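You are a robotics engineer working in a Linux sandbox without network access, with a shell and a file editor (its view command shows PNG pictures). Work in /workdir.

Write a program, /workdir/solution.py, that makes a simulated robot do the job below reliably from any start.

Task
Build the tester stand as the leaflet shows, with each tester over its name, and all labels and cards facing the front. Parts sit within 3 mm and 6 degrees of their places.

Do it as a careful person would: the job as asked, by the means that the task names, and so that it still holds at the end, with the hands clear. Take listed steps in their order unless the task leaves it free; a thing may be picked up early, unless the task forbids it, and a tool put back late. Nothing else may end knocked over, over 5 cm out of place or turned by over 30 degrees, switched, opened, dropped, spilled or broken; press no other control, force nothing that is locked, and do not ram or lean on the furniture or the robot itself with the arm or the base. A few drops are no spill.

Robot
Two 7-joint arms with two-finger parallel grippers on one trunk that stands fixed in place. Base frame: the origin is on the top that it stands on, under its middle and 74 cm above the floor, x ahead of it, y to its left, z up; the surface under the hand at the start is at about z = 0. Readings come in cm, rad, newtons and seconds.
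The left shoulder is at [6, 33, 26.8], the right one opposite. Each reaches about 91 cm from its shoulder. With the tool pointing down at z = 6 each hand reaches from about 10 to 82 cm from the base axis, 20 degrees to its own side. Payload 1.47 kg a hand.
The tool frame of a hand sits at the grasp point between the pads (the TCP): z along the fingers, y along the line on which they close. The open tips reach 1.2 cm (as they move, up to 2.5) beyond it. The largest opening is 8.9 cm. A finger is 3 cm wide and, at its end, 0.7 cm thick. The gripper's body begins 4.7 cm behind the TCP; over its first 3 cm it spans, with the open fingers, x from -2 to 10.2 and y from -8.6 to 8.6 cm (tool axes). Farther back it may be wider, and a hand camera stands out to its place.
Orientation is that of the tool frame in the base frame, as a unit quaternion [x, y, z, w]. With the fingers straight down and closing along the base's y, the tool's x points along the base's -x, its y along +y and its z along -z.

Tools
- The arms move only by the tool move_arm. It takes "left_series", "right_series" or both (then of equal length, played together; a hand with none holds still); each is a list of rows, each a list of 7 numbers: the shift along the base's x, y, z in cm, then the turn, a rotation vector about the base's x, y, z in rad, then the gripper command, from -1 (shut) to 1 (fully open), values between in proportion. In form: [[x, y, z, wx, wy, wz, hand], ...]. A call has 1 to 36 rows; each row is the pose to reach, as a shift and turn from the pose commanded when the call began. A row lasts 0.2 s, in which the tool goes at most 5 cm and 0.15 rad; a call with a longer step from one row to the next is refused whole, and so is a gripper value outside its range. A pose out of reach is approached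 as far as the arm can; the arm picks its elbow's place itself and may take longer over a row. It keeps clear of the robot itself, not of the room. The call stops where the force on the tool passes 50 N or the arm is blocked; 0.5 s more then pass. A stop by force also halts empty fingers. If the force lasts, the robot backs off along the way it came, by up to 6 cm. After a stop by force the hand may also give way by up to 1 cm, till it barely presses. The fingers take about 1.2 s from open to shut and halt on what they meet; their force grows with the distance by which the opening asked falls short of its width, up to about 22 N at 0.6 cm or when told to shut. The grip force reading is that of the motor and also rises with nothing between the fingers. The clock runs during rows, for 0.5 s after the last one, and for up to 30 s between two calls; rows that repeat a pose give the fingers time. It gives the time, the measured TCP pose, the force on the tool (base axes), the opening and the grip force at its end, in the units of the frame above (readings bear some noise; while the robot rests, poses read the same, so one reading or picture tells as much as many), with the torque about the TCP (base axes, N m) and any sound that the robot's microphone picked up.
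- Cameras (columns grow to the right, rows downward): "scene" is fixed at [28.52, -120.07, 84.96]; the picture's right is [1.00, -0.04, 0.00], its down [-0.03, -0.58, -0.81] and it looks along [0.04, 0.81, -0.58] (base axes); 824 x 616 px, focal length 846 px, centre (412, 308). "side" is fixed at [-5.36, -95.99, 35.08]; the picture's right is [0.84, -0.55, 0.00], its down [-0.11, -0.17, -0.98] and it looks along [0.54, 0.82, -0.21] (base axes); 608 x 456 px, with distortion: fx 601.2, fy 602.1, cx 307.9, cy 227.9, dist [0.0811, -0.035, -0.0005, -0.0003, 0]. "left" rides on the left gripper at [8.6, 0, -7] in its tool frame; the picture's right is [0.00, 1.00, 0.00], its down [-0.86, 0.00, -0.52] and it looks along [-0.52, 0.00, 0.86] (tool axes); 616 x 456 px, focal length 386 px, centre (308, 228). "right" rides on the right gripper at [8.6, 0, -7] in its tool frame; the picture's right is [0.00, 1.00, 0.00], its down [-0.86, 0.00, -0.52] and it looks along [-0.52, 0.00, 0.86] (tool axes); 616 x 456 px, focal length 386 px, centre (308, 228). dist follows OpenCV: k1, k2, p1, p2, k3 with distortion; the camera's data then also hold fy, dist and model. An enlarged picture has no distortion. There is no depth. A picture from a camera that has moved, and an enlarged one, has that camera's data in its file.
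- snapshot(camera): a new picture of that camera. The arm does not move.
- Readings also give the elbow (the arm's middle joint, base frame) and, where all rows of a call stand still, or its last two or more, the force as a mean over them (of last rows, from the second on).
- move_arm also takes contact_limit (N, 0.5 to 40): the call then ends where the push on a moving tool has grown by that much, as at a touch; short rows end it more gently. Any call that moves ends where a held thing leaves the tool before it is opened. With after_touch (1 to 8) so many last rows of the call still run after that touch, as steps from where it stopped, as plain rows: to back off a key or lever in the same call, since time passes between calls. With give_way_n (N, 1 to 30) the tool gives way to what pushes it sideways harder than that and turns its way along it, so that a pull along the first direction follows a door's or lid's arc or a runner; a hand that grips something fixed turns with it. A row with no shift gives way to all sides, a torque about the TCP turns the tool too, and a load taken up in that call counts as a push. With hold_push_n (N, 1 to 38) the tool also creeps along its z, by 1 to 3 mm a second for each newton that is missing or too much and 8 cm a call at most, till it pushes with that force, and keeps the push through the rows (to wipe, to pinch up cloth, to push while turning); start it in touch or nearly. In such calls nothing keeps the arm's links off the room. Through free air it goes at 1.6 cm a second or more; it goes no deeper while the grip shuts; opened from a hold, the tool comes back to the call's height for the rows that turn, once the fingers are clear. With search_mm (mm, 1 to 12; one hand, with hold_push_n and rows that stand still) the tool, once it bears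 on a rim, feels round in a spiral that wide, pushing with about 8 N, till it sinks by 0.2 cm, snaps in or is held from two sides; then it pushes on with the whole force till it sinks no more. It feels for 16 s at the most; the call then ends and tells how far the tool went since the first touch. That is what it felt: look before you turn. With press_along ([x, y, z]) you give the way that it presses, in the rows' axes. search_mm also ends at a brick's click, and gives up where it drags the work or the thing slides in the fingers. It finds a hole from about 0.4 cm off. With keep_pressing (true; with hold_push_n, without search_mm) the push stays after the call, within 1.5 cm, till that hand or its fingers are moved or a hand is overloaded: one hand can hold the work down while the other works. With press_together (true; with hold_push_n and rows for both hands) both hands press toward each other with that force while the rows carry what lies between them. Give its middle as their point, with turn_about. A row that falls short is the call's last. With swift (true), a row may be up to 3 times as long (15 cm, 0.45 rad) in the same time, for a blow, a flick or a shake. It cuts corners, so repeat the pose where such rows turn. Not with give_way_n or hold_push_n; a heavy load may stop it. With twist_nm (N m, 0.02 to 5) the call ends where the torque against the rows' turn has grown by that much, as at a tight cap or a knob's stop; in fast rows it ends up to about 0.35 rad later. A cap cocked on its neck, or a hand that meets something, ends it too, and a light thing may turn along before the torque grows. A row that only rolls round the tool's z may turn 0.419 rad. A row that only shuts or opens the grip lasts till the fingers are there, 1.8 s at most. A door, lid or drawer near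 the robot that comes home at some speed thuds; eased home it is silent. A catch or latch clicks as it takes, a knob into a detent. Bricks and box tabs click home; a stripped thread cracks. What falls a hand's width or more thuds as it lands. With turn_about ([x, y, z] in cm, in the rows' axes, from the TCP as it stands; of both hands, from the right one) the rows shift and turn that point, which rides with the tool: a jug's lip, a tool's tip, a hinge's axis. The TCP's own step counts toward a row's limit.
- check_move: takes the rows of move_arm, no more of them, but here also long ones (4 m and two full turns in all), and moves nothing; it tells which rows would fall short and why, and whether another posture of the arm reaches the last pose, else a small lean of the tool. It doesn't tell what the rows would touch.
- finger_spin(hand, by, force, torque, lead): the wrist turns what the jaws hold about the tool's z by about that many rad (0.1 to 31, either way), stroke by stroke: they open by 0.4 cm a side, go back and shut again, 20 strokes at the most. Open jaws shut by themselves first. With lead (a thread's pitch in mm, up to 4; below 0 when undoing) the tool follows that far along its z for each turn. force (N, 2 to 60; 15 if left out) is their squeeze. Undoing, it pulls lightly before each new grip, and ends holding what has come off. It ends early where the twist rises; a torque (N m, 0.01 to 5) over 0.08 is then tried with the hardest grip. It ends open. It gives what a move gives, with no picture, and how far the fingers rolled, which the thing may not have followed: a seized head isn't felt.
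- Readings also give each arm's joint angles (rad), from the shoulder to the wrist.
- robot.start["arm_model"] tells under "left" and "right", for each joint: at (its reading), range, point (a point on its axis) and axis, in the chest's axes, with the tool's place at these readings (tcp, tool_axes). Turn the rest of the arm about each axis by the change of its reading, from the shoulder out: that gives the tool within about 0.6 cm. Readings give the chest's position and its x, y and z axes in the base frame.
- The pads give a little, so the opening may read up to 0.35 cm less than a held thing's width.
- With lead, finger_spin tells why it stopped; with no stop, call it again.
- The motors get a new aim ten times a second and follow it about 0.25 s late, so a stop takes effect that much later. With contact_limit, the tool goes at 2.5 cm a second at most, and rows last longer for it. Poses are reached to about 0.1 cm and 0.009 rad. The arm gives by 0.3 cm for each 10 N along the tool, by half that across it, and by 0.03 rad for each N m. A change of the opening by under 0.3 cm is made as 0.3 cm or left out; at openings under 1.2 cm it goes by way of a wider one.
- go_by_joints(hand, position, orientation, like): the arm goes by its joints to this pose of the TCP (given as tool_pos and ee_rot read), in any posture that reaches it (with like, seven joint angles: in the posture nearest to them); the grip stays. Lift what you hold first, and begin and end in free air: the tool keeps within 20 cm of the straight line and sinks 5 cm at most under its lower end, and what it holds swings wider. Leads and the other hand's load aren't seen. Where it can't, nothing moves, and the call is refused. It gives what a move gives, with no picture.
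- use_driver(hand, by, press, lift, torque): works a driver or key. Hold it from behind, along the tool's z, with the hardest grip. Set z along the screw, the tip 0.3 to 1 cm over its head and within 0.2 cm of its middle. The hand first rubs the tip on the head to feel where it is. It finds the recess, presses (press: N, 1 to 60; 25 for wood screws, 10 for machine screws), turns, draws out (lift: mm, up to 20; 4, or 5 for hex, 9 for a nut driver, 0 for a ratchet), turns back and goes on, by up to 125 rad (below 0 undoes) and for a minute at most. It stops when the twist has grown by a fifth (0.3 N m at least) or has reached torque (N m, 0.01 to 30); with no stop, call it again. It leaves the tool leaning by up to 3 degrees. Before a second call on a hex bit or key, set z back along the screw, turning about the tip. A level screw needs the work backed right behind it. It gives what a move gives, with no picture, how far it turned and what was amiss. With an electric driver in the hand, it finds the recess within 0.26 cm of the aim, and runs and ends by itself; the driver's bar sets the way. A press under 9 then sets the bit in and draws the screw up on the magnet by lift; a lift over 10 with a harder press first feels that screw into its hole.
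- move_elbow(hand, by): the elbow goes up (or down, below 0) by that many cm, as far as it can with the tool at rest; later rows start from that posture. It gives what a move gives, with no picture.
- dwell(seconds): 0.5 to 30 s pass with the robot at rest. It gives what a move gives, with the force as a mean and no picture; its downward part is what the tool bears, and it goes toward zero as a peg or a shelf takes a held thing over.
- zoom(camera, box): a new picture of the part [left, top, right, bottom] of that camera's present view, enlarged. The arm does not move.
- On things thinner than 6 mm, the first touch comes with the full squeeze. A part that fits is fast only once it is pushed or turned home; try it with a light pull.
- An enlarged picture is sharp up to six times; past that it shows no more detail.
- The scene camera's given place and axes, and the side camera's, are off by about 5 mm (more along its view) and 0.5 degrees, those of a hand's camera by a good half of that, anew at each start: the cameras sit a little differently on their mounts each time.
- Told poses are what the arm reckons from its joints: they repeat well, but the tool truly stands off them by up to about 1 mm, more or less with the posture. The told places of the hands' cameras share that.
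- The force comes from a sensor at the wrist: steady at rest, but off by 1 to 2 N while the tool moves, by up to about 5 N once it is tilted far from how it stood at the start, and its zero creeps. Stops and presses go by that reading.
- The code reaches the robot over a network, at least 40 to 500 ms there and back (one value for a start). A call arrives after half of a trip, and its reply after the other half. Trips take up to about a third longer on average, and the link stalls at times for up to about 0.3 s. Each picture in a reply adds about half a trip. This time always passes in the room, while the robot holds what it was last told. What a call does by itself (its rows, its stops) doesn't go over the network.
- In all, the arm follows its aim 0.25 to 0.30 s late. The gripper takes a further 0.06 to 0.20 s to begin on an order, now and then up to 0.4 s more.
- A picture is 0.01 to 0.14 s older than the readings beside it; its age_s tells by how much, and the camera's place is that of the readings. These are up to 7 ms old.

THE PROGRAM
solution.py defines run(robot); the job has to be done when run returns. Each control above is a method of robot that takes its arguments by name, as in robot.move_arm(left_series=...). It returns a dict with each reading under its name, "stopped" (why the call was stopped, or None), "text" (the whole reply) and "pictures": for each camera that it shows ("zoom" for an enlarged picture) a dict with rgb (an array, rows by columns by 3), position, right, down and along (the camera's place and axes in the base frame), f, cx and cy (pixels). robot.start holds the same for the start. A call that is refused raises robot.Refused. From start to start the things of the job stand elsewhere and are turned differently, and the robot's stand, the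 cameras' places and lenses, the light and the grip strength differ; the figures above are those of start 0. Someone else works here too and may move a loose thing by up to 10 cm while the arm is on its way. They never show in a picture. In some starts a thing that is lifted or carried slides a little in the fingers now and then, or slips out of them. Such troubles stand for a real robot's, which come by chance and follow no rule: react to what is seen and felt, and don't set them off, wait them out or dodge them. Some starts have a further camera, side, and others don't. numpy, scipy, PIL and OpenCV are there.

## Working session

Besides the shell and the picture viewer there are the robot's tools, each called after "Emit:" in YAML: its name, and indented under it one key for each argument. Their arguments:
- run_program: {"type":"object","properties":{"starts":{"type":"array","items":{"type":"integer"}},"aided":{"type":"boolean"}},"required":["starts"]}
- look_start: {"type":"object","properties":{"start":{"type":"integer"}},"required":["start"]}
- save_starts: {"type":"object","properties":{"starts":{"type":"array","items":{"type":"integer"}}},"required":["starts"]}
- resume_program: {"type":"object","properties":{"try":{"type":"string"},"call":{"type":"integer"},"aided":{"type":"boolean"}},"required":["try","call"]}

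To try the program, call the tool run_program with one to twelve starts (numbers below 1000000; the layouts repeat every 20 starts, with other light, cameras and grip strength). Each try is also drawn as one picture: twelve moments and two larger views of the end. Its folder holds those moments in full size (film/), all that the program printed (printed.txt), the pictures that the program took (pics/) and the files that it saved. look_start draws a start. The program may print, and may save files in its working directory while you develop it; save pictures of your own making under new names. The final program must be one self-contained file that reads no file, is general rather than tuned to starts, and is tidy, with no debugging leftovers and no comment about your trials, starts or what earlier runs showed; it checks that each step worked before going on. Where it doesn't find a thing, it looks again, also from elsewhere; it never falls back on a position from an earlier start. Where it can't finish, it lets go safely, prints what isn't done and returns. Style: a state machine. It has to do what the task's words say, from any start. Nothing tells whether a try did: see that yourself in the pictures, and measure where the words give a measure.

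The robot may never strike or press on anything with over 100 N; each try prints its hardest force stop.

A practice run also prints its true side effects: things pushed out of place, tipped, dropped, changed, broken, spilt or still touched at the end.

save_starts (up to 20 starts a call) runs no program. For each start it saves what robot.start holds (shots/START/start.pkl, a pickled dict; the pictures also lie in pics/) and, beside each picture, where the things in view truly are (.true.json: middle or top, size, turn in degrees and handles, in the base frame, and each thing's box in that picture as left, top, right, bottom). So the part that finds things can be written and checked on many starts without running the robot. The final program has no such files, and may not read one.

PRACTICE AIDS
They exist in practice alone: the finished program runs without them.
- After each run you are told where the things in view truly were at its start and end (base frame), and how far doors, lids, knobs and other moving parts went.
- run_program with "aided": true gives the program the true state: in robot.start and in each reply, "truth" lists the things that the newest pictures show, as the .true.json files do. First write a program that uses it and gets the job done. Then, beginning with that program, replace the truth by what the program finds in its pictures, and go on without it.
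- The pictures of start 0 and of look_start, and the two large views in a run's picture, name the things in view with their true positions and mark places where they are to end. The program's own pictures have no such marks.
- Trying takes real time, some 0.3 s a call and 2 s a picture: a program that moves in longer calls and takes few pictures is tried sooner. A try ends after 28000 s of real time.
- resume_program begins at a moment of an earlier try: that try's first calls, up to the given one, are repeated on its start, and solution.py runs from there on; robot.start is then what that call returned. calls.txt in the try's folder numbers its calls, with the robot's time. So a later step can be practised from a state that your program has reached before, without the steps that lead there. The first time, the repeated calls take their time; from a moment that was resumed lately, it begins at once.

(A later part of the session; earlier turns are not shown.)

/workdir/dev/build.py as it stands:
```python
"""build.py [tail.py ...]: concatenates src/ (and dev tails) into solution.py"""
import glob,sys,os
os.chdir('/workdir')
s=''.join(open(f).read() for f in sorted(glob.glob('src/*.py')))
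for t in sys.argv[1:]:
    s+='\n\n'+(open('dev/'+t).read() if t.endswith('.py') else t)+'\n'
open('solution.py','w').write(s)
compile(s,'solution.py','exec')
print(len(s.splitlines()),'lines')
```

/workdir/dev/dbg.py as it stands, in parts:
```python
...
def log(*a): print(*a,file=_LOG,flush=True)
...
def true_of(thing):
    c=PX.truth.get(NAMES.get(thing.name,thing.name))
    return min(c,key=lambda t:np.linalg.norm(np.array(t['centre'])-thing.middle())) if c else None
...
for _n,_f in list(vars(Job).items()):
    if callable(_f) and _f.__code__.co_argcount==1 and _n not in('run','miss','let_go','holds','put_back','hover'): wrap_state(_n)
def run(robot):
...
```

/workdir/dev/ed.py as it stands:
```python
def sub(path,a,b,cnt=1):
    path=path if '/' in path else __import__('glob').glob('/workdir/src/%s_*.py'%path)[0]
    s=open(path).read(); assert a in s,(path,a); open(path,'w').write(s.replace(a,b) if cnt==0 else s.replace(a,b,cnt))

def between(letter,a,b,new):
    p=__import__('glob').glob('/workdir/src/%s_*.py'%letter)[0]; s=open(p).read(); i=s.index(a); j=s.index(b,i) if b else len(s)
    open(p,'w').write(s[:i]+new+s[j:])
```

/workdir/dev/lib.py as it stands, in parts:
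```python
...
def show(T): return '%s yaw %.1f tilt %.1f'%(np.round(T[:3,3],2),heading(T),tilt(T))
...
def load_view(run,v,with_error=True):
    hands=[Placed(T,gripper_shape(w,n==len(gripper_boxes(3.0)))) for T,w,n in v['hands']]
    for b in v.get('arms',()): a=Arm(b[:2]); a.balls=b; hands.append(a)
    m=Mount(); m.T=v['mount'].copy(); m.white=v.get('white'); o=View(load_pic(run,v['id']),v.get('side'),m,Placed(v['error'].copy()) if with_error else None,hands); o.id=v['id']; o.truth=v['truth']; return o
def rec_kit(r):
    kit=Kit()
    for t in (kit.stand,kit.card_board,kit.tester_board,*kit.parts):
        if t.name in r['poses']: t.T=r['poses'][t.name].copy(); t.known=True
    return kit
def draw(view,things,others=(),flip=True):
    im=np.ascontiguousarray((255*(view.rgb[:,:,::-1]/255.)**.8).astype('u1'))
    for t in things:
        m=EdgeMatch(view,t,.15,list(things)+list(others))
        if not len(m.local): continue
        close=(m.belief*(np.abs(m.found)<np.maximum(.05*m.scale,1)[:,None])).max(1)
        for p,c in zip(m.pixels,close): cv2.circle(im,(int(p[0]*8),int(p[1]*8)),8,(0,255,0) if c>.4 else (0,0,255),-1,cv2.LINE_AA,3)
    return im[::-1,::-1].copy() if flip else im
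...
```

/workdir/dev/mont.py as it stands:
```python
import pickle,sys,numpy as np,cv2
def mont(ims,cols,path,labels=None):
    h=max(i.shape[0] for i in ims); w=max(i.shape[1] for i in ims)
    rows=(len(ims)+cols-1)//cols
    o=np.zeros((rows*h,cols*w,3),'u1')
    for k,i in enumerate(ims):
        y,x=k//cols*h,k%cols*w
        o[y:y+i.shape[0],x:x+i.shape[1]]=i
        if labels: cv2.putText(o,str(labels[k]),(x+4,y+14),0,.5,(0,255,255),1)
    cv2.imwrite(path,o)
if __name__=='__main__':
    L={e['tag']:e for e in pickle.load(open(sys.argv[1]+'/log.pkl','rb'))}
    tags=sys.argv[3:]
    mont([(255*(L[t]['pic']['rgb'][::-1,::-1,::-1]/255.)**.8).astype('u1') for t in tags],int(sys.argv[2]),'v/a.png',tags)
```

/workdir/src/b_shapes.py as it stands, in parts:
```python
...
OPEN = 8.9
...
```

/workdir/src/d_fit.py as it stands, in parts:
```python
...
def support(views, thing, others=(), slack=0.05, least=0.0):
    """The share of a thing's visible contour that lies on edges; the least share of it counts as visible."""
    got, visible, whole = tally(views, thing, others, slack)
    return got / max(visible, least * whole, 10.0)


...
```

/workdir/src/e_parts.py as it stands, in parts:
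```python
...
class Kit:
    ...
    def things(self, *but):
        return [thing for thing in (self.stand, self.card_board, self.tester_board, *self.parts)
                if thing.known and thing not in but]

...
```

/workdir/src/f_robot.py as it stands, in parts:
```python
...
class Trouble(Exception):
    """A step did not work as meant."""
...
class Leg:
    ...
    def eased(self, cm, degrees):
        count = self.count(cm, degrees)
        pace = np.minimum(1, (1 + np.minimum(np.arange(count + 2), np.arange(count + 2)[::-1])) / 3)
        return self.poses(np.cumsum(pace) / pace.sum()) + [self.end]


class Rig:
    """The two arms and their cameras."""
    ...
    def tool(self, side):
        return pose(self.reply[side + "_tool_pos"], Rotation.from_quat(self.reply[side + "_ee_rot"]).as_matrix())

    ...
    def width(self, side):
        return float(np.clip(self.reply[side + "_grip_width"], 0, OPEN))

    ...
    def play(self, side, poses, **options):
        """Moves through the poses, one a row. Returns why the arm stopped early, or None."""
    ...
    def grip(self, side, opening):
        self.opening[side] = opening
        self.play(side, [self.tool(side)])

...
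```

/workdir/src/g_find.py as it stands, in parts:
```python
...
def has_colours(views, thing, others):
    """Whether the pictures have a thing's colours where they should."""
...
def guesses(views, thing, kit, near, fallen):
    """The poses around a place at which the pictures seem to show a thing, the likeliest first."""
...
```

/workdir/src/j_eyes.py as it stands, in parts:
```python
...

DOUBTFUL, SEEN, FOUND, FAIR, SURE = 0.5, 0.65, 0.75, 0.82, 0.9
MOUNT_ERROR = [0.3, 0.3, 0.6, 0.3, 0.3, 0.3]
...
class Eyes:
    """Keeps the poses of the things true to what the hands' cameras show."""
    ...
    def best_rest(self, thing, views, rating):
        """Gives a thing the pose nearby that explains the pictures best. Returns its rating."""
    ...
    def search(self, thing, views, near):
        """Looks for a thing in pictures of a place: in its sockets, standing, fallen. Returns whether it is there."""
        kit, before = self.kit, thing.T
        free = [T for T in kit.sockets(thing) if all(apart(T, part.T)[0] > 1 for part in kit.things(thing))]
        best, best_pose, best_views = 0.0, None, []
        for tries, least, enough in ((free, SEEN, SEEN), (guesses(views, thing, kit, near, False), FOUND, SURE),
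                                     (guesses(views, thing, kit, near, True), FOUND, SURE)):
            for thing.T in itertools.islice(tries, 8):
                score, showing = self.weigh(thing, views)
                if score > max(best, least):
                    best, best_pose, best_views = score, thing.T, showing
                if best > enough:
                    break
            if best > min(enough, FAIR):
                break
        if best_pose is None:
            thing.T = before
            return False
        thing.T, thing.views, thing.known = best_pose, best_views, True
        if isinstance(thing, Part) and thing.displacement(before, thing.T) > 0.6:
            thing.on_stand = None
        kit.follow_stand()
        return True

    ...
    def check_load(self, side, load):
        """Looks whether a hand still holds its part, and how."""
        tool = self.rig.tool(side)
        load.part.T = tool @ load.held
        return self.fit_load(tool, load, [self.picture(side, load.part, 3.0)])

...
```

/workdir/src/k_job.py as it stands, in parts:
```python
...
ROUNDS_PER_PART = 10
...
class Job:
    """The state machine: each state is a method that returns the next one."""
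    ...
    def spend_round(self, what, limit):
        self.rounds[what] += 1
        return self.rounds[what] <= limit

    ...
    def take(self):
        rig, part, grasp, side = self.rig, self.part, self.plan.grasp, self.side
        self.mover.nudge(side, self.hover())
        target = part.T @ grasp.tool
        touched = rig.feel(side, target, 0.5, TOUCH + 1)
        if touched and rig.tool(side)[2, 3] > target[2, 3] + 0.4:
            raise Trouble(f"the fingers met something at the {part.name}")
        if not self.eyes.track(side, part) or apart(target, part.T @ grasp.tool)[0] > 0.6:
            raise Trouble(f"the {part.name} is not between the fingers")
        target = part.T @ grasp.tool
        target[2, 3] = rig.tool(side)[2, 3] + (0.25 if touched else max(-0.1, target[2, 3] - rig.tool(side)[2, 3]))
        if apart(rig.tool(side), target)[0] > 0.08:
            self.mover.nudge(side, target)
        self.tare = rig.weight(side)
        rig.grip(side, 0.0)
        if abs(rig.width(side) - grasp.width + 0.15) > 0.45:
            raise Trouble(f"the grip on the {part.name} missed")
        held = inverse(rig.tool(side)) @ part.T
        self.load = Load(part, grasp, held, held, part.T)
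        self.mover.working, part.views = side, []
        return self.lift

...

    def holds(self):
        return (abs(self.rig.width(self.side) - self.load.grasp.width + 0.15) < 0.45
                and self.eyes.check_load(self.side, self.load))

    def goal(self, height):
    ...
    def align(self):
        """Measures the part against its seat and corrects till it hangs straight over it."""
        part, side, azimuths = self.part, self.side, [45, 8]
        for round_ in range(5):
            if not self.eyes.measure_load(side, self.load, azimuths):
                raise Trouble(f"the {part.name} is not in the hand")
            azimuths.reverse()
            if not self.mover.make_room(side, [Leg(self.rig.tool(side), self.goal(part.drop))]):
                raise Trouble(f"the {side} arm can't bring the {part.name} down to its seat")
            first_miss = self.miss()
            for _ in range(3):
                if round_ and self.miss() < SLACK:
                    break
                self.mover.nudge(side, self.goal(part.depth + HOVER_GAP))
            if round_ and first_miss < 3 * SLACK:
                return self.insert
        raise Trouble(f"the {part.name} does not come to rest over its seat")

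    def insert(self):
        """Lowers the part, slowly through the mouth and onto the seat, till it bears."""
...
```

```bash
cd /workdir && grep -n "search tester board\|TROUBLE\|mounts" runs/029_start19/log.txt | cut -c1-200 | head -40; grep -n -B12 -A25 "TROUBLE" runs/029_start17/log.txt | cut -c1-220 | grep -v "move_arm" | head -90
```

```text
11:    #84 search tester board -> False [0. 0. 0.] y0.0 t0.0 err [-24.7  23.1   0. ] dyaw 88.0 sup 0.02 cpu 5
12:    #100 search tester board -> False [0. 0. 0.] y0.0 t0.0 err [-24.7  23.1   0. ] dyaw 88.0 sup 0.02 cpu 5
13:    #111 search tester board -> False [0. 0. 0.] y0.0 t0.0 err [-24.7  23.1   0. ] dyaw 88.0 sup 0.03 cpu 4
14:    #121 search tester board -> False [0. 0. 0.] y0.0 t0.0 err [-24.7  23.1   0. ] dyaw 88.0 sup 0.01 cpu 3
15:  TROUBLE the tester board is not to be seen
27:    #193 search tester board -> False [0. 0. 0.] y0.0 t0.0 err [-24.7  23.1   0. ] dyaw 88.0 sup 0.05 cpu 5
28:    #210 search tester board -> False [0. 0. 0.] y0.0 t0.0 err [-24.7  23.1   0. ] dyaw 88.0 sup 0.04 cpu 6
29:    #224 search tester board -> False [0. 0. 0.] y0.0 t0.0 err [-24.7  23.1   0. ] dyaw 88.0 sup 0.02 cpu 6
30:    #234 search tester board -> False [0. 0. 0.] y0.0 t0.0 err [-24.7  23.1   0. ] dyaw 88.0 sup 0.01 cpu 3
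31:  TROUBLE the tester board is not to be seen
43:    #306 search tester board -> False [0. 0. 0.] y0.0 t0.0 err [-24.7  23.1   0. ] dyaw 88.0 sup 0.02 cpu 6
44:    #323 search tester board -> False [0. 0. 0.] y0.0 t0.0 err [-24.7  23.1   0. ] dyaw 88.0 sup 0.04 cpu 6
45:    #335 search tester board -> False [0. 0. 0.] y0.0 t0.0 err [-24.7  23.1   0. ] dyaw 88.0 sup 0.03 cpu 5
46:    #345 search tester board -> False [0. 0. 0.] y0.0 t0.0 err [-24.7  23.1   0. ] dyaw 88.0 sup 0.02 cpu 3
47:  TROUBLE the tester board is not to be seen
59:    #416 search tester board -> False [0. 0. 0.] y0.0 t0.0 err [-24.7  23.1   0. ] dyaw 88.0 sup 0.04 cpu 5
60:    #433 search tester board -> False [0. 0. 0.] y0.0 t0.0 err [-24.7  23.1   0. ] dyaw 88.0 sup 0.02 cpu 6
61:    #445 search tester board -> False [0. 0. 0.] y0.0 t0.0 err [-24.7  23.1   0. ] dyaw 88.0 sup 0.15 cpu 5
62:    #455 search tester board -> False [0. 0. 0.] y0.0 t0.0 err [-24.7  23.1   0. ] dyaw 88.0 sup 0.02 cpu 3
63:  TROUBLE the tester board is not to be seen
75:    #526 search tester board -> False [0. 0. 0.] y0.0 t0.0 err [-24.7  23.1   0. ] dyaw 88.0 sup 0.03 cpu 6
76:    #543 search tester board -> False [0. 0. 0.] y0.0 t0.0 err [-24.7  23.1   0. ] dyaw 88.0 sup 0.03 cpu 6
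77:    #554 search tester board -> False [0. 0. 0.] y0.0 t0.0 err [-24.7  23.1   0. ] dyaw 88.0 sup 0.15 cpu 4
78:    #564 search tester board -> False [0. 0. 0.] y0.0 t0.0 err [-24.7  23.1   0. ] dyaw 88.0 sup 0.02 cpu 3
79:  TROUBLE the tester board is not to be seen
91:    #635 search tester board -> False [0. 0. 0.] y0.0 t0.0 err [-24.7  23.1   0. ] dyaw 88.0 sup 0.04 cpu 5
92:    #652 search tester board -> False [0. 0. 0.] y0.0 t0.0 err [-24.7  23.1   0. ] dyaw 88.0 sup 0.03 cpu 5
95:    #665 search tester board -> False [0. 0. 0.] y0.0 t0.0 err [-24.7  23.1   0. ] dyaw 88.0 sup 0.16 cpu 4
96:    #675 search tester board -> False [0. 0. 0.] y0.0 t0.0 err [-24.7  23.1   0. ] dyaw 88.0 sup 0.02 cpu 3
97:  TROUBLE the tester board is not to be seen
109:    #748 search tester board -> True [ 24.77 -23.17   0.01] y-88.1 t0.2 err [ 0.07 -0.07  0.01] dyaw -0.1 sup 0.77 cpu 6
114:  mounts [array([-0.19,  0.39, -0.41, -0.04, -0.33,  0.37]), array([ 0.09, -0.37, -0.33, -0.07, -0.16,  0.36])]
160-  plan left cost 0.4 w 4.0 yaw -32>6 lean 15 final
161-#380 t=604 rt=327 APPROACH night lotion
162-    #384 track night lotion left -> True [ 27.92 -29.35   0.66] y-121.6 t0.1 err [-0.08 -0.16  0.06] dyaw -0.6 sup [1.0]
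163-#385 t=614 rt=331 TAKE night lotion
165-    #388 track night lotion left -> True [ 27.87 -29.36   0.68] y-121.3 t0.2 err [-0.14 -0.16  0.08] dyaw -0.3 sup [1.0]
166-  width 4.03 held-nominal [ 0.05 -0.03  0.05  0.01  0.11 -0.19]
167-#390 t=626 rt=335 LIFT night lotion
169-    #392 check_load night lotion left -> True [ 27.82 -29.39   3.9 ] y-121.6 t0.5 err [-0.13 -0.1   0.1 ] dyaw -0.6 sup [0.99]
170-  weight 0.7
171-#392 t=628 rt=336 CARRY night lotion
172:  TROUBLE the left hand was stopped on its way: fell short
173-#394 t=633 rt=339 RECOVER night lotion
174-    #395 check_load night lotion left -> True [ 19.68 -29.33  14.44] y-122.9 t0.7 err [-0.19 -0.11  0.14] dyaw 1.1 sup [0.99]
176-      #397 short right hand would fall short: row 3, 4 (row 3: the arm would meet the other arm; short by 1.5 cm and 0.035 rad; no clear posture reaches the last pose 
177-      #398 short right hand would fall short: row 4 (row 4: the arm would meet the other arm; short by 1.2 cm and 0.0 rad; no clear posture reaches the last pose from 
178-      #399 short right hand would fall short: row 5 (row 5: the arm would meet the other arm; short by 0.5 cm and 0.0 rad; no clear posture reaches the last pose from 
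179-      #400 short right hand would fall short: row 4 (row 4: the arm would meet the other arm; short by 14.0 cm and 0.0 rad; no clear posture reaches the last pose from
180-      #401 short right hand would fall short: row 4, 5 (row 4: the arm would meet the other arm; short by 2.5 cm and 0.087 rad; no clear posture reaches the last pose 
181-    #404 track stand right -> True [22.56  1.55 -0.  ] y-84.0 t0.0 err [-0.04 -0.05 -0.  ] dyaw -0.0 sup [0.83]
182-#404 t=644 rt=347 CARRY night lotion
183-      #405 short right hand would fall short: row 1, 2, 3 (row 1: the arm would meet the other arm; short by 11.1 cm and 0.122 rad; another posture of the arm reaches 
184-#410 t=657 rt=353 ALIGN night lotion
185-    #422 measure_load night lotion left -> True [22.22  1.5   7.99] y-83.9 t0.5 err [-0.04 -0.18  0.08] dyaw 2.1 ttilt 1 sup [0.78, 1.0, 0.81, 0.97, 0.96, 1.0]
186-    #422 measure_load stand left -> True [22.54  1.47  0.01] y-84.0 t0.1 err [-0.06 -0.13  0.01] dyaw 0.0 sup [0.94, 0.95, 0.88, 0.92, 0.99, 0.94]
187-    #422 measure_load plinth left -> True [22.31  1.49  1.62] y-84.2 t0.4 err [ 0.01 -0.2   0.02] dyaw 179.8 sup [0.91, 0.98, 0.84, 0.96, 0.95, 0.98]
188-    #439 measure_load night lotion left -> True [22.31  1.54  5.27] y-84.3 t0.2 err [ 0.02 -0.14  0.07] dyaw 1.7 sup [0.76, 1.0, 0.85, 1.0, 0.97, 1.0]
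189-    #439 measure_load stand left -> True [22.56  1.48 -0.  ] y-84.0 t0.1 err [-0.04 -0.12 -0.  ] dyaw 0.0 sup [0.9, 0.91, 0.9, 0.97, 0.89, 0.97]
190-    #439 measure_load plinth left -> True [22.33  1.5   1.6 ] y-84.2 t0.3 err [ 0.03 -0.19 -0.  ] dyaw 179.8 sup [0.84, 0.94, 0.8, 0.96, 0.93, 0.97]
191-  miss 0.031 held-nominal [ 0.13 -0.09  0.03  0.7   0.39  1.32]
192-#441 t=710 rt=387 INSERT night lotion
194-  left 0.04
195-#442 t=720 rt=390 RELEASE night lotion
197-#444 t=726 rt=391 VERIFY night lotion
--
267-#577 t=956 rt=513 APPROACH hand lotion
268-    #581 track hand lotion left -> True [ 19.86 -28.33   0.7 ] y-89.5 t0.1 err [-0.04 -0.12  0.16] dyaw -0.5 sup [1.0]
269-#582 t=974 rt=516 TAKE hand lotion
271-    #585 track hand lotion left -> True [ 19.84 -28.29   0.69] y-89.1 t0.3 err [-0.08 -0.07  0.15] dyaw -0.1 sup [1.0]
272-  width 3.83 held-nominal [0.09 0.01 0.05 0.25 0.51 0.11]
273-#587 t=985 rt=520 LIFT hand lotion
275-    #589 check_load hand lotion left -> True [ 19.89 -28.32   3.91] y-89.4 t0.9 err [-0.02 -0.04  0.17] dyaw -0.4 ttilt 1 sup [0.99]
276-  weight 0.9
277-#589 t=988 rt=521 CARRY hand lotion
279:  TROUBLE the left hand was stopped on its way: stopped in row 14 (left hand): the held thing left the tool; the commanded pose is now the measured one
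280-#591 t=992 rt=523 RECOVER hand lotion
282-    #604 search hand lotion -> True [ 14.38 -20.17   1.17] y-138.7 t91.1 err [-0.03 -0.02 -0.03] dyaw 0.3 ttilt 91 sup 0.96 cpu 10
283-#604 t=1017 rt=542 CHOOSE hand lotion
284-#604 t=1017 rt=542 LOCATE hand lotion
285-    #607 track hand lotion right -> True [ 14.38 -20.2    1.22] y-138.9 t91.9 err [-0.01 -0.04 -0.04] dyaw 0.1 ttilt 91 sup [0.99]
286-    #616 inspect hand lotion  -> None [ 14.4  -20.22   1.22] y-138.9 t91.5 err [ 0.   -0.06 -0.01] dyaw 0.1 ttilt 91 sup [0.96, 1.0, 0.97]
287-    #619 track hand lotion right -> True [ 14.41 -20.17   1.29] y-138.9 t91.8 err [ 0.02 -0.01  0.04] dyaw 0.1 ttilt 91 sup [1.0]
288-    #619 ink hand lotion 0.006
289-#619 t=1046 rt=552 MAKE_PLAN hand lotion
290-      #622 short right hand would fall short: row 4 (row 4: the arm would meet the robot's body; short by 6.6 cm and 0.419 rad; another posture of the arm reaches the 
291-  plan right cost 6.7 w 3.7 yaw 131>90 lean 60 relay [ 27.83 -24.99   0.6 ] y-180.0 t0.0
292-#626 t=1052 rt=564 APPROACH hand lotion
293-    #631 track hand lotion right -> True [ 14.38 -20.16   1.33] y-138.9 t91.8 err [-0.01  0.    0.08] dyaw 0.1 ttilt 91 sup [1.0]
294-#632 t=1072 rt=568 TAKE hand lotion
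296-    #635 track hand lotion right -> True [ 14.34 -20.16   1.34] y-138.9 t91.9 err [-0.06  0.    0.08] dyaw 0.1 ttilt 91 sup [0.99]
297-  width 3.80 held-nominal [ 0.03 -0.01 -0.01 -0.14  0.25  0.15]
298-#637 t=1085 rt=572 LIFT hand lotion
300-    #639 check_load hand lotion right -> True [ 14.33 -20.17   4.53] y-138.7 t92.2 err [-0.08 -0.03  0.05] dyaw 0.3 ttilt 91 sup [0.98]
301-  weight 1.1
302-#639 t=1088 rt=573 CARRY hand lotion
303-#643 t=1107 rt=582 SET_DOWN hand lotion
304-    #644 check_load hand lotion right -> True [ 27.88 -24.96   3.87] y-179.9 t0.8 err [-0.05 -0.12  0.03] dyaw -0.9 ttilt 1 sup [0.99]
```

```bash
cd /workdir && cat src/d_fit.py; cat dev/r1.py
```

```text
# ---------------------------------------------------------------- fitting shapes to pictures

class Placed:
    """Anything whose pose T can be estimated: a thing, a camera's mount or an arm's error."""

    def __init__(self, T=None, shape=None):
        self.T = np.eye(4) if T is None else T
        self.shape = shape

    def hides(self, points, eye, margin):
        back = inverse(self.T)
        return self.shape.hides(carry(back, points), carry(back, eye), margin)


class Mount(Placed):
    """How a camera truly sits on its hand and, once it is calibrated, how it renders white."""

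    def __init__(self):
        super().__init__()
        self.white = None


class View:
    """One picture, the pose of its camera and the parts of the robot that may hide things."""

    def __init__(self, picture, side, mount=None, error=None, limbs=()):
        self.rgb, self.side = np.asarray(picture["rgb"], np.float32), side
        self.f, self.centre = picture["f"], np.array([picture["cx"], picture["cy"]]) - 0.5
        self.size = np.array(self.rgb.shape[1::-1])
        axes = np.column_stack([picture[key] for key in ("right", "down", "along")])
        self.told = pose(picture["position"], Rotation.from_matrix(axes).as_matrix())
        self.mount, self.error, self.limbs = mount or Mount(), error or Placed(), list(limbs)
        self.blurs = {}

    @property
    def camera(self):
        return self.error.T @ self.told @ self.mount.T

    @property
    def eye(self):
        return self.camera[:3, 3]

    def project(self, points):
        """Pixels and depths of points in the base frame."""
        local = carry(inverse(self.camera), points)
        depth = np.maximum(local[..., 2], 1e-3)
        return self.centre + self.f * local[..., :2] / depth[..., None], depth

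    def rays(self, pixels):
        flat = (np.asarray(pixels, float) - self.centre) / self.f
        return np.concatenate([flat, np.ones_like(flat[..., :1])], axis=-1) @ self.camera[:3, :3].T

    def within(self, pixels, border=0.0):
        return np.all((pixels >= border) & (pixels <= self.size - 1 - border), axis=-1)

    def blurred(self, sigma):
        sigma = 0.7 * 2 ** max(0, round(np.log2(sigma / 0.7)))
        if sigma not in self.blurs:
            self.blurs[sigma] = cv2.GaussianBlur(self.rgb, (0, 0), sigma)
        return self.blurs[sigma]

    def slope(self, points):
        """How the pixels of points change with their places: n x 2 x 3."""
        pixels, depth = self.project(points)
        axes = self.camera[:3, :3].T
        return (self.f * axes[:2] - (pixels - self.centre)[..., None] * axes[2]) / depth[:, None, None]


def sample(image, pixels):
    flat = np.asarray(pixels, np.float32).reshape(-1, 2)
    padded = np.zeros((len(flat) // 1024 + 1, 1024, 2), np.float32)
    padded.reshape(-1, 2)[:len(flat)] = flat
    values = cv2.remap(image, padded, None, cv2.INTER_LINEAR, borderMode=cv2.BORDER_REPLICATE)
    return values.reshape(-1, *image.shape[2:])[:len(flat)].reshape(pixels.shape[:-1] + image.shape[2:])


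class EdgeMatch:
    """The edges that a picture shows near the contour of a thing, up to reach (cm) away."""

    TAPS, PEAKS = 29, 4

    def __init__(self, view, thing, reach, others):
        self.view, self.thing = view, thing
        eye = view.eye
        local, across, weight = thing.shape.contour(carry(inverse(thing.T), eye), view.f)
        points = carry(thing.T, local)
        pixels, depth = view.project(points)
        keep = view.within(pixels, 4) & (depth > 3)
        for other in view.limbs + [other for other in others if other is not thing]:
            keep[keep] = ~other.hides(points[keep], eye, 0.06)
        self.local, self.weight, self.pixels, self.whole = local[keep], weight[keep], pixels[keep], weight.sum()
        self.scale = view.f / depth[keep]
        if len(self.local):
            self.normal = unit((across[keep] @ thing.T[:3, :3].T @ view.camera[:3, :3])[:, :2])
            self.find_peaks(reach)

    def find_peaks(self, reach):
        half = self.TAPS // 2
        self.span = np.maximum(reach * self.scale, 2.0)
        step = np.maximum(self.span / (half - 2), 0.5)
        sideways = self.normal[:, ::-1] * [1, -1] * np.maximum(0.04 * self.scale, 0.7)[:, None]
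        offsets = np.arange(-half, half + 1) * step[:, None]
        line = self.pixels[:, None] + offsets[..., None] * self.normal[:, None]
        image = self.view.blurred(0.7 * np.median(step))
        profile = np.mean([sample(image, line + k * sideways[:, None]) for k in range(-2, 3)], axis=0)
        change = np.linalg.norm(profile[:, 2:] - profile[:, :-2], axis=-1) / np.minimum(step, 1)[:, None]
        change /= np.sqrt(np.maximum(profile[:, 1:-1].mean(axis=-1), 30) / 130)
        before, middle, after = change[:, :-2], change[:, 1:-1], change[:, 2:]
        peak = (middle > before) & (middle >= after) & self.view.within(line[:, 2:-2], 1)
        best = np.argsort(-middle * peak, axis=1)[:, :self.PEAKS]
        before, middle, after, peak, offsets = (np.take_along_axis(v, best, 1) for v in (
            before, middle, after, peak, offsets[:, 2:-2]))
        bend = np.minimum(before - 2 * middle + after, -1e-6)
        self.found = offsets + step[:, None] * np.clip(0.5 * (before - after) / bend, -0.5, 0.5)
        floor = np.maximum(7.0, 0.25 * middle[:, :1])
        self.belief = peak * middle ** 3 / (middle ** 3 + floor ** 3)

    def gaps(self, width):
        """For each point, the way (px) to its likely edge and the trust in that edge."""
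        points = carry(self.thing.T, self.local)
        way = self.found - dot(self.view.project(points)[0] - self.pixels, self.normal)[:, None]
        odds = self.belief * np.exp(-0.5 * (way / width[:, None]) ** 2)
        total = odds.sum(axis=1)
        return points, dot(odds, way) / np.maximum(total, 1e-9), total / (total + 0.15)


def fit(views, things, free, reaches=(0.6, 0.3, 0.15, 0.1), others=()):
    """Adjusts the poses in free till the things' contours lie on the pictures' edges.

    free maps each pose holder to its likely error (3 shifts in cm, 3 turns in degrees), in its
    own frame or, given as a pair, in another frame. Returns the remaining errors likewise.
    """
    holders = list(free)
    frames = [free[h][1] if isinstance(free[h], tuple) and len(free[h]) == 2 else h.T for h in holders]
    spreads = [free[h][0] if isinstance(free[h], tuple) and len(free[h]) == 2 else free[h] for h in holders]
    units = np.tile([1, 1, 1] + [np.pi / 180] * 3, len(holders))
    prior = np.diag((np.maximum(np.concatenate(spreads), 1e-4) * units) ** -2.0)
    starts = [inverse(frame) @ holder.T for frame, holder in zip(frames, holders)]
    x, normal = np.zeros(len(prior)), prior
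    for reach in reaches:
        matches = [EdgeMatch(view, thing, reach, [*things, *others]) for view in views for thing in things]
        for share in (0.6, 0.45, 0.3, 0.22, 0.22):
            normal, pull = prior.copy(), -prior @ x
            for match in matches:
                if not len(match.local):
                    continue
                view, width = match.view, np.maximum(share * match.span, 0.7)
                points, way, trust = match.gaps(width)
                slope = np.einsum("ni,nij->nj", match.normal, view.slope(points))
                rows = np.zeros((len(points), len(x)))
                for holder, sign, outer in ((match.thing, 1, np.eye(4)), (view.error, -1, np.eye(4)),
                                            (view.mount, -1, view.error.T @ view.told)):
                    if holder in free:
                        i = 6 * holders.index(holder)
                        frame = outer @ frames[i // 6] @ pose(x[i:i + 3])
                        rows[:, i:i + 3] = sign * slope @ frame[:3, :3]
                        rows[:, i + 3:i + 6] = sign * np.cross(points - frame[:3, 3], slope) @ frame[:3, :3]
                weight = trust * match.weight / (1.0 + (0.03 * match.scale) ** 2 + width ** 2)
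                normal += rows.T @ (rows * weight[:, None])
                pull += rows.T @ (way * weight)
            x += np.linalg.solve(normal, pull)
            for i, holder in enumerate(holders):
                holder.T = frames[i] @ twist(x[6 * i:6 * i + 6]) @ starts[i]
    errors = np.sqrt(np.diag(np.linalg.inv(normal))) / units
    return {holder: errors[6 * i:6 * i + 6] for i, holder in enumerate(holders)}


def tally(views, thing, others, slack=0.05):
    """How much of a thing's contour lies on edges, how much of it is visible and how much there is."""
    got = visible = whole = 0.0
    for view in views:
        match = EdgeMatch(view, thing, 3 * slack, others)
        whole += match.whole
        if len(match.local):
            close = np.abs(match.found) < np.maximum(slack * match.scale, 1.0)[:, None]
            got += match.weight @ np.minimum(1.5 * (match.belief * close).max(axis=1), 1)
            visible += match.weight.sum()
    return got, visible, whole


def support(views, thing, others=(), slack=0.05, least=0.0):
    """The share of a thing's visible contour that lies on edges; the least share of it counts as visible."""
    got, visible, whole = tally(views, thing, others, slack)
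    return got / max(visible, least * whole, 10.0)


def evidence(views, thing, others):
    """How much more of a thing's visible contour lies on edges than off them."""
    got, visible, _ = tally(views, thing, others)
    return 2 * got - visible


def is_clear(view, thing, others):
    """Whether a picture has a good part of a thing's place in sight."""
    _, visible, whole = tally([view], thing, others)
    return visible > 0.4 * whole


def best_fit(views, thing, tries, others, enough):
    """Fits a thing from each try (pose, likely error, reaches) till one is good enough. Returns the best support."""
    best, best_pose = 0.0, thing.T
    for thing.T, spread, reaches in tries:
        fit(views, [thing], {thing: spread}, reaches, others)
        score = support(views, thing, others)
        if score > best + 0.02:
            best, best_pose = score, thing.T
        if best > enough:
            break
    thing.T = best_pose
    return best
from lib import *
run=sys.argv[1]; R=pickle.load(open(run+'/rec.pkl','rb'))
ims=[];lab=[]
for n in map(int,sys.argv[3:]):
  for r in R:
    if r['n']==n:
        kit=rec_kit(r); th=[t for t in kit.things() if t.name in r['things']] or kit.things()
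        for v in r['views']:
            w=load_view(run,v); ims.append(draw(w,th,kit.things())); lab.append(v['id'])
        break
mont(ims,int(sys.argv[2]),'v/a.png',lab)
```

```bash
cd /workdir && cat > dev/t7.py <<'EOF'
exec(open('/workdir/dev/lib.py').read())
run='/workdir/runs/'+sys.argv[1]; n=int(sys.argv[2])
r=[r for r in pickle.load(open(run+'/rec.pkl','rb')) if r['n']==n and r['tag']=='search'][int(sys.argv[3]) if len(sys.argv)>3 else 0]
kit=rec_kit(r); th=[t for t in (kit.stand,kit.card_board,kit.tester_board,*kit.parts) if t.name==r['things'][0]][0]; th.known=False
views=[load_view(run,v,False) for v in r['views']]; eyes=Eyes(None,kit,None); ims=[]
for fallen in (False,True):
  for T in itertools.islice(guesses(views,th,kit,r['near'],fallen),5):
    th.T=T; o=kit.things(th); s=eyes.best_rest(th,views,lambda:support(views,th,o,least=.45))
    print(show(T),'->',show(th.T),'%.2f'%s,[round(support([v],th,o),2) for v in views],has_colours(views,th,o))
    if not ims: ims=[draw(v,[th],o) for v in views]
mont(ims,3,'v/a.png')
EOF
python3 dev/t7.py 029_start19 84
```

```text
[ 24.5 -23.    0. ] yaw -87.0 tilt 0.0 -> [ 24.66 -23.18   0.04] yaw -88.1 tilt 0.2 0.76 [np.float64(0.7), np.float64(0.77), np.float64(0.79)] True
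[ 24.5 -23.5   0. ] yaw -84.0 tilt 0.0 -> [ 24.65 -23.19   0.04] yaw -88.1 tilt 0.2 0.77 [np.float64(0.7), np.float64(0.74), np.float64(0.8)] True
[ 24.5 -23.5   0. ] yaw -90.0 tilt 0.0 -> [ 24.66 -23.19   0.04] yaw -88.1 tilt 0.1 0.74 [np.float64(0.69), np.float64(0.77), np.float64(0.79)] True
[ 22.5 -23.5   0. ] yaw -87.0 tilt 0.0 -> [ 22.56 -23.28  -0.01] yaw -87.5 tilt 0.2 0.46 [np.float64(0.47), np.float64(0.41), np.float64(0.51)] True
[ 22.5 -23.    0. ] yaw -90.0 tilt 0.0 -> [ 22.42 -23.25  -0.01] yaw -88.3 tilt 0.1 0.48 [np.float64(0.42), np.float64(0.42), np.float64(0.52)] True
```

View /workdir/v/a.png

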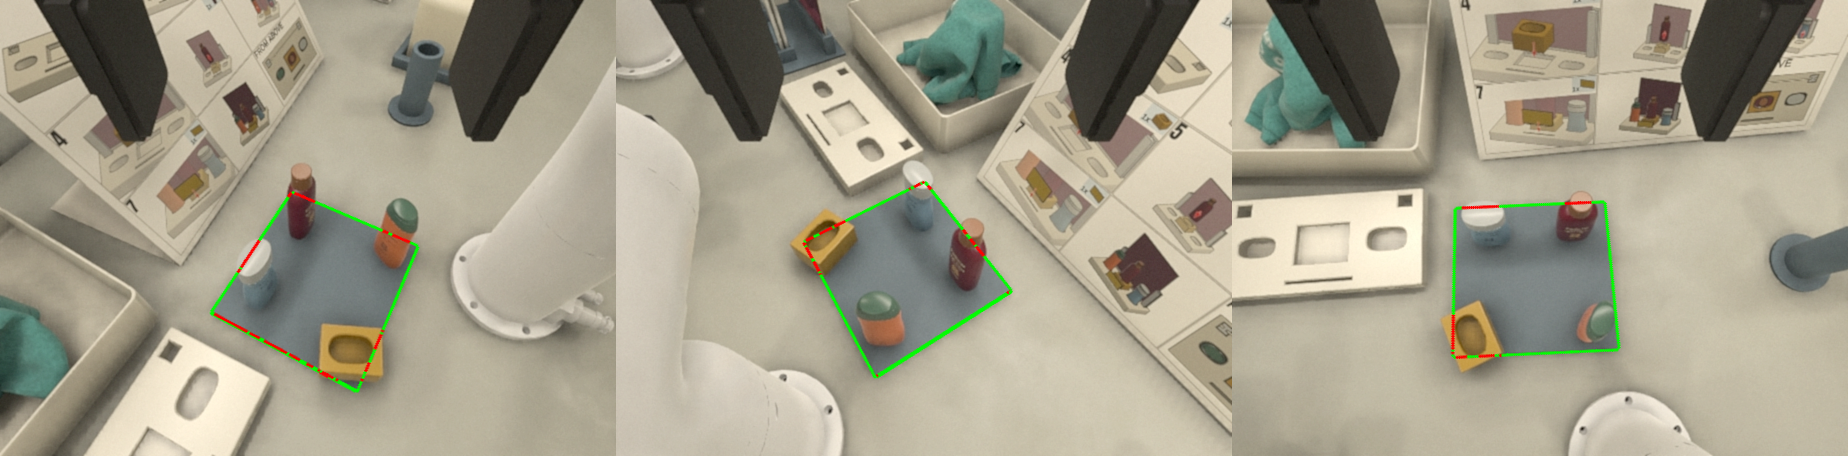

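```bash
cd /workdir && grep -n "foot talc" runs/029_start19/log.txt | cut -c1-200 | tail -22; for s in 15 16 17 19; do grep -h "measure_seated" runs/029_start$s/log.txt | tail -9 | cut -c1-150; done; cat dev/lg.py
```

```text
283:    #1087 track foot talc right -> True [ 29.31 -18.48   0.66] y92.2 t0.2 err [0.03 0.02 0.1 ] dyaw -179.8 sup [0.98]
284:    #1090 track foot talc right -> True [ 29.29 -18.54   0.68] y92.1 t0.2 err [-0.   -0.03  0.11] dyaw -179.9 sup [0.94]
285:    #1090 ink foot talc 0.073
286:#1090 t=1867 rt=940 MAKE_PLAN foot talc
288:#1095 t=1873 rt=943 APPROACH foot talc
289:    #1099 track foot talc left -> True [ 29.2  -18.26   0.72] y-88.1 t0.2 err [-0.09  0.23  0.15] dyaw -0.1 sup [1.0]
290:#1100 t=1882 rt=946 TAKE foot talc
292:    #1103 track foot talc left -> True [ 29.25 -18.3    0.64] y-88.7 t0.2 err [-0.04  0.18  0.08] dyaw -0.7 sup [0.94]
294:#1105 t=1892 rt=949 LIFT foot talc
296:    #1107 check_load foot talc left -> True [ 29.25 -18.31   3.9 ] y-87.8 t1.5 err [0.06 0.14 0.04] dyaw 0.2 ttilt 1 sup [0.96]
298:#1107 t=1894 rt=950 CARRY foot talc
299:#1109 t=1897 rt=952 ALIGN foot talc
300:    #1121 measure_load foot talc left -> True [28.48 -6.61  5.65] y-85.1 t0.8 err [-0.08  0.19  0.09] dyaw 1.9 ttilt 1 sup [0.78, 1.0, 0.84, 1.0, 0.99, 1.0]
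302:    #1137 measure_load foot talc left -> True [28.53 -6.56  2.98] y-87.1 t0.1 err [0.03 0.15 0.12] dyaw 0.9 ttilt 1 sup [0.75, 0.97, 0.8, 1.0, 0.92, 0.96]
305:#1139 t=1924 rt=972 INSERT foot talc
308:#1140 t=1932 rt=974 RELEASE foot talc
310:#1142 t=1936 rt=975 VERIFY foot talc
311:    #1149 measure_seated foot talc  -> True [28.53 -6.55  1.03] y-87.5 t0.4 err [0.03 0.22 0.16] dyaw 2.5 sup [0.99, 1.0, 0.96, 0.99]
314:#1149 t=1940 rt=978 CHOOSE foot talc
390:    #1314 measure_seated foot talc  -> True [28.46 -6.84  0.95] y-88.8 t0.3 err [-0.03 -0.03  0.08] dyaw 1.2 sup 0.93
396:    #1314 ink foot talc 0.053
401:    #1314 ink foot talc 0.053
    #647 measure_seated right post  -> True [ 31.91 -18.22   0.38] y-85.5 t0.1 err [-0.09 -0.01 -0.02] dyaw -0.5 sup 0.89
    #647 measure_seated left post  -> True [30.53  0.05  0.37] y-85.8 t0.1 err [-0.16  0.06 -0.03] dyaw 0.2 sup 0.85
    #647 measure_seated header card  -> True [31.26 -9.04  2.35] y-85.6 t0.3 err [-0.11  0.06 -0.05] dyaw 0.4 sup 0.84
    #647 measure_seated plinth  -> True [26.84 -9.44  1.58] y-85.6 t0.3 err [-0.07 -0.04 -0.02] dyaw 0.4 sup 0.94
    #647 measure_seated night lotion  -> True [26.94 -9.46  3.3 ] y-86.7 t0.2 err [-0.07 -0.05  0.  ] dyaw -2.7 sup 0.96
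    #647 measure_seated foot talc  -> True [ 27.35 -16.62   0.92] y-86.3 t0.1 err [-0.05 -0.01  0.06] dyaw -0.3 sup 0.96
    #647 measure_seated hand lotion  -> True [26.28 -2.22  0.91] y-85.6 t0.3 err [-0.1  -0.02  0.07] dyaw -0.6 sup 0.98
    #647 measure_seated price ticket  -> True [22.66 -9.82  1.14] y-85.6 t4.0 err [-0.07 -0.03 -0.06] dyaw 0.4 ttilt 5 sup 0.98
    #647 measure_seated stand  -> False [27.03 -9.38 -0.03] y-85.6 t0.0 err [-0.07  0.02 -0.03] dyaw 0.4 sup 0.91
    #659 measure_seated right post  -> True [34.35 -2.72  0.38] y-78.8 t0.1 err [-0.04 -0.02 -0.02] dyaw 0.2 sup 0.9
    #659 measure_seated left post  -> True [30.87 15.25  0.41] y-79.1 t0.2 err [0.07 0.03 0.01] dyaw -0.1 sup 0.82
    #659 measure_seated header card  -> True [32.6   6.31  2.42] y-79.0 t0.2 err [ 0.03 -0.01  0.02] dyaw -0.0 sup 0.93
    #659 measure_seated plinth  -> True [28.32  5.44  1.6 ] y-78.7 t0.5 err [0.   0.03 0.  ] dyaw 0.3 sup 0.96
    #659 measure_seated night lotion  -> True [28.38  5.49  3.33] y-79.4 t0.3 err [0.06 0.08 0.03] dyaw 0.6 sup 0.97
    #659 measure_seated foot talc  -> True [29.69 -1.68  0.92] y-77.9 t0.2 err [-0.02  0.02  0.06] dyaw -0.9 sup 0.96
    #659 measure_seated hand lotion  -> True [27.   12.49  0.95] y-79.0 t0.2 err [0.11 0.07 0.11] dyaw -0.0 sup 0.99
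    #659 measure_seated price ticket  -> True [24.2   4.58  1.16] y-79.4 t0.1 err [-0.01  0.08 -0.04] dyaw -0.4 sup 0.98
    #659 measure_seated stand  -> False [28.48  5.47 -0.  ] y-79.2 t0.0 err [-0.03  0.07 -0.  ] dyaw -0.2 sup 0.94
    #827 measure_seated right post  -> True [27.7  -7.21  0.37] y-84.4 t0.5 err [-0.01 -0.16 -0.03] dyaw 0.6 ttilt 1 sup 0.83
    #827 measure_seated left post  -> True [25.78 11.09  0.38] y-84.3 t0.3 err [-0.02 -0.14 -0.02] dyaw -0.3 sup 0.88
    #827 measure_seated header card  -> True [26.79  1.8   2.34] y-83.7 t0.4 err [ 0.05 -0.23 -0.06] dyaw 0.3 sup 0.92
    #827 measure_seated plinth  -> True [22.32  1.5   1.56] y-84.2 t0.3 err [ 0.01 -0.1  -0.04] dyaw 179.8 sup 0.91
    #827 measure_seated night lotion  -> True [22.45  1.53  3.29] y-84.7 t0.6 err [ 0.1  -0.19 -0.01] dyaw 0.3 sup 0.94
    #827 measure_seated foot talc  -> True [23.13 -5.7   0.91] y-83.9 t0.2 err [-0.09 -0.1   0.04] dyaw -0.9 sup 0.93
    #827 measure_seated hand lotion  -> True [21.68  8.58  0.93] y-84.2 t0.4 err [ 0.06 -0.15  0.09] dyaw 0.8 sup 0.97
    #827 measure_seated price ticket  -> True [18.25  0.99  1.14] y-83.9 t3.0 err [ 0.05 -0.1  -0.06] dyaw 0.1 ttilt 5 sup 0.95
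    #827 measure_seated stand  -> False [22.54  1.48 -0.04] y-84.0 t0.1 err [-0.06 -0.12 -0.04] dyaw 0.0 sup 0.91
    #1314 measure_seated right post  -> True [33.01 -8.53  0.4 ] y-87.6 t0.2 err [-0.1  -0.11  0.  ] dyaw -0.6 sup 0.77
    #1314 measure_seated left post  -> True [31.93  9.8   0.37] y-85.7 t0.1 err [ 0.14 -0.01 -0.03] dyaw -0.7 sup 0.83
    #1314 measure_seated header card  -> True [32.48  0.6   2.34] y-87.0 t0.5 err [ 0.02 -0.04 -0.06] dyaw -1.0 sup 0.85
    #1314 measure_seated plinth  -> True [28.01  0.4   1.59] y-86.9 t0.2 err [ 0.02  0.01 -0.01] dyaw 179.1 sup 0.92
    #1314 measure_seated night lotion  -> True [28.15  0.44  3.31] y-87.1 t0.2 err [ 0.03 -0.07  0.01] dyaw -1.1 sup 0.9
    #1314 measure_seated foot talc  -> True [28.46 -6.84  0.95] y-88.8 t0.3 err [-0.03 -0.03  0.08] dyaw 1.2 sup 0.93
    #1314 measure_seated hand lotion  -> True [27.66  7.54  0.94] y-86.5 t0.4 err [ 0.1  -0.06  0.1 ] dyaw -1.5 sup 0.91
    #1314 measure_seated price ticket  -> True [23.86  0.1   1.18] y-86.6 t0.8 err [ 0.04  0.01 -0.02] dyaw -0.6 sup 0.93
    #1314 measure_seated stand  -> False [28.25  0.37 -0.01] y-86.6 t0.1 err [-0.05 -0.03 -0.01] dyaw -0.6 sup 0.87
"""lg.py run from to [pattern]: compact log between call numbers"""
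import sys,re
run,a,b=sys.argv[1],int(sys.argv[2]),int(sys.argv[3]); skip=sys.argv[4] if len(sys.argv)>4 else None
n=0; last=None; cnt=0
for l in open('/workdir/runs/'+run+'/log.txt'):
    m=re.match(r'\s*#(\d+)',l)
    if m: n=int(m.group(1))
    if not a<=n<=b or (skip and re.search(skip,l)): continue
    l=l.strip().replace('the force on the tool changed by as much as','touch').replace('stopped in ','')
    l=re.sub(r' +',' ',l)
    if ' short ' in l[:14]:
        cnt+=1
        if cnt>2: continue
        l=re.sub(r'(row \d+)(, \d+)+',r'\1..',l).replace('hand would fall short: ','')
    else:
        if cnt>2: print('   (%d shorts)'%cnt)
        cnt=0
    print(l[:165])
```

```bash
cd /workdir && cat > dev/inj.py <<'EOF'
# injection harness: DROPS = {part name: count}; PHASES = weights for lift, carry, align
import random
RNG=random.Random(); ARMED=[None]; LEFT=dict(DROPS); SKIPPED=set(); SUM=open('sum.txt','w')
def note(*a): print('#%d'%PX.n,*a,file=SUM,flush=True); log('  ***',*a)
def truth_line(part):
    t=true_of(part); return t and '%s yaw %s tilt %s'%(t['centre'],t.get('yaw'),t.get('tilt'))
def slip(rig,side):
    rig.grip(side,rig.width(side)+1.0); rig.play(side,[rig.tool(side)]*2); rig.grip(side,0.0)
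def fire(job,phase):
    if ARMED[0]==phase:
        ARMED[0]=None; LEFT[job.part.name]-=1; job.rounds.clear(); note('DROP',job.part.name,phase); return True
_take=Job.take
def take(s):
    r=_take(s)
    ARMED[0]=RNG.choices(('lift','carry','align'),PHASES)[0] if LEFT.get(s.part.name,0)>0 and s.plan.final else None
    return r
Job.take=take
_holds=Job.holds
def holds(s):
    if fire(s,'lift'): slip(s.rig,s.side)
    return _holds(s)
Job.holds=holds
_follow=Rig.follow
def follow(rig,side,legs,*a,**k):
    if JOB.load and side==JOB.side and fire(JOB,'carry'):
        poses=[T for leg in legs for T in leg.eased(4.0,7.5)]; n=RNG.randrange(1,len(poses)); first=max(0,n-8)
        if first: rig.play(side,poses[:first])
        rows=rig.rows(side,rig.tool(side),poses[first:n+3])
        for row in rows[n-first:]: row[6]=2*min(OPEN,rig.width(side)+1.5)/OPEN-1
        rig.reply=rig.robot.move_arm(**{side+'_series':rows}); rig.grip(side,0.0)
        return 'injected: the held thing left the tool'
    return _follow(rig,side,legs,*a,**k)
Rig.follow=follow
_measure=Eyes.measure_load
def measure_load(s,side,load,*a):
    if ARMED[0]=='align' and RNG.random()<.7 and fire(JOB,'align'): slip(s.rig,side); raise Trouble('injected: left the tool')
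    return _measure(s,side,load,*a)
Eyes.measure_load=measure_load
_plan=Job.make_plan
def make_plan(s):
    r=_plan(s); p=s.plan
    note('plan',s.part.name,truth_line(s.part),type(p.grasp).__name__,p.side,'final' if p.final else 'to '+show(p.goal)); return r
Job.make_plan=make_plan
_recover=Job.recover
def recover(s):
    s.rounds['recover']=0; return _recover(s)
Job.recover=recover
_print=print
def print(*a,**k):
    if 'file' not in k: _print('#%d'%PX.n,*[str(x)[:130] for x in a],file=SUM,flush=True)
    _print(*a,**k)
def choose(s):
    s.part=next((p for p in s.kit.parts if not p.seated and p not in SKIPPED),None)
    if s.part is None: return s.finish
    if s.spend_round(s.part,ROUNDS_PER_PART) and s.rounds['noplan',s.part]<2: return s.locate
    note('GIVE UP',s.part.name,truth_line(s.part)); SKIPPED.add(s.part); return s.choose
Job.choose=choose
_mp=Job.make_plan
def make_plan2(s):
    try: return _mp(s)
    except Trouble: s.rounds['noplan',s.part]+=1; raise
Job.make_plan=make_plan2
EOF
python3 - <<'EOF'
import sys; sys.path.insert(0,'dev')
from ed import *
sub('j','''        for tries, least, enough in ((free, SEEN, SEEN), (guesses(views, thing, kit, near, False), FOUND, SURE),
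''','''        upright = FOUND if isinstance(thing, Part) else CLUTTERED
        for tries, least, enough in ((free, SEEN, SEEN), (guesses(views, thing, kit, near, False), upright, SURE),
''')
sub('j','DOUBTFUL, SEEN, FOUND, FAIR, SURE = 0.5, 0.65, 0.75, 0.82, 0.9','DOUBTFUL, CLUTTERED, SEEN, FOUND, FAIR, SURE = 0.5, 0.58, 0.65, 0.75, 0.82, 0.9')
sub('k','''        return (abs(self.rig.width(self.side) - self.load.grasp.width + 0.15) < 0.45
                and self.eyes.check_load(self.side, self.load))
''','''        return self.grips() and self.eyes.check_load(self.side, self.load)
''')
sub('k','''    def holds(self):''','''    def grips(self):
        """Whether the shut fingers stand as far apart as the part is wide."""
        return abs(self.rig.width(self.side) - self.plan.grasp.width + 0.15) < 0.45

    def holds(self):''')
sub('k','''        if abs(rig.width(side) - grasp.width + 0.15) > 0.45:''','''        if not self.grips():''')
sub('k','''            if not self.eyes.measure_load(side, self.load, azimuths):''','''            if not (self.eyes.measure_load(side, self.load, azimuths) and self.grips()):''')
EOF
sed -i "s/'put_back','hover')/'put_back','hover','grips')/" dev/dbg.py
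python3 dev/build.py dbg.py "DROPS={'right post':1,'left post':1,'plinth':1,'night lotion':1,'foot talc':1,'hand lotion':1}; PHASES=(.15,.7,.15)" inj.py
```

```text
2519 lines
```

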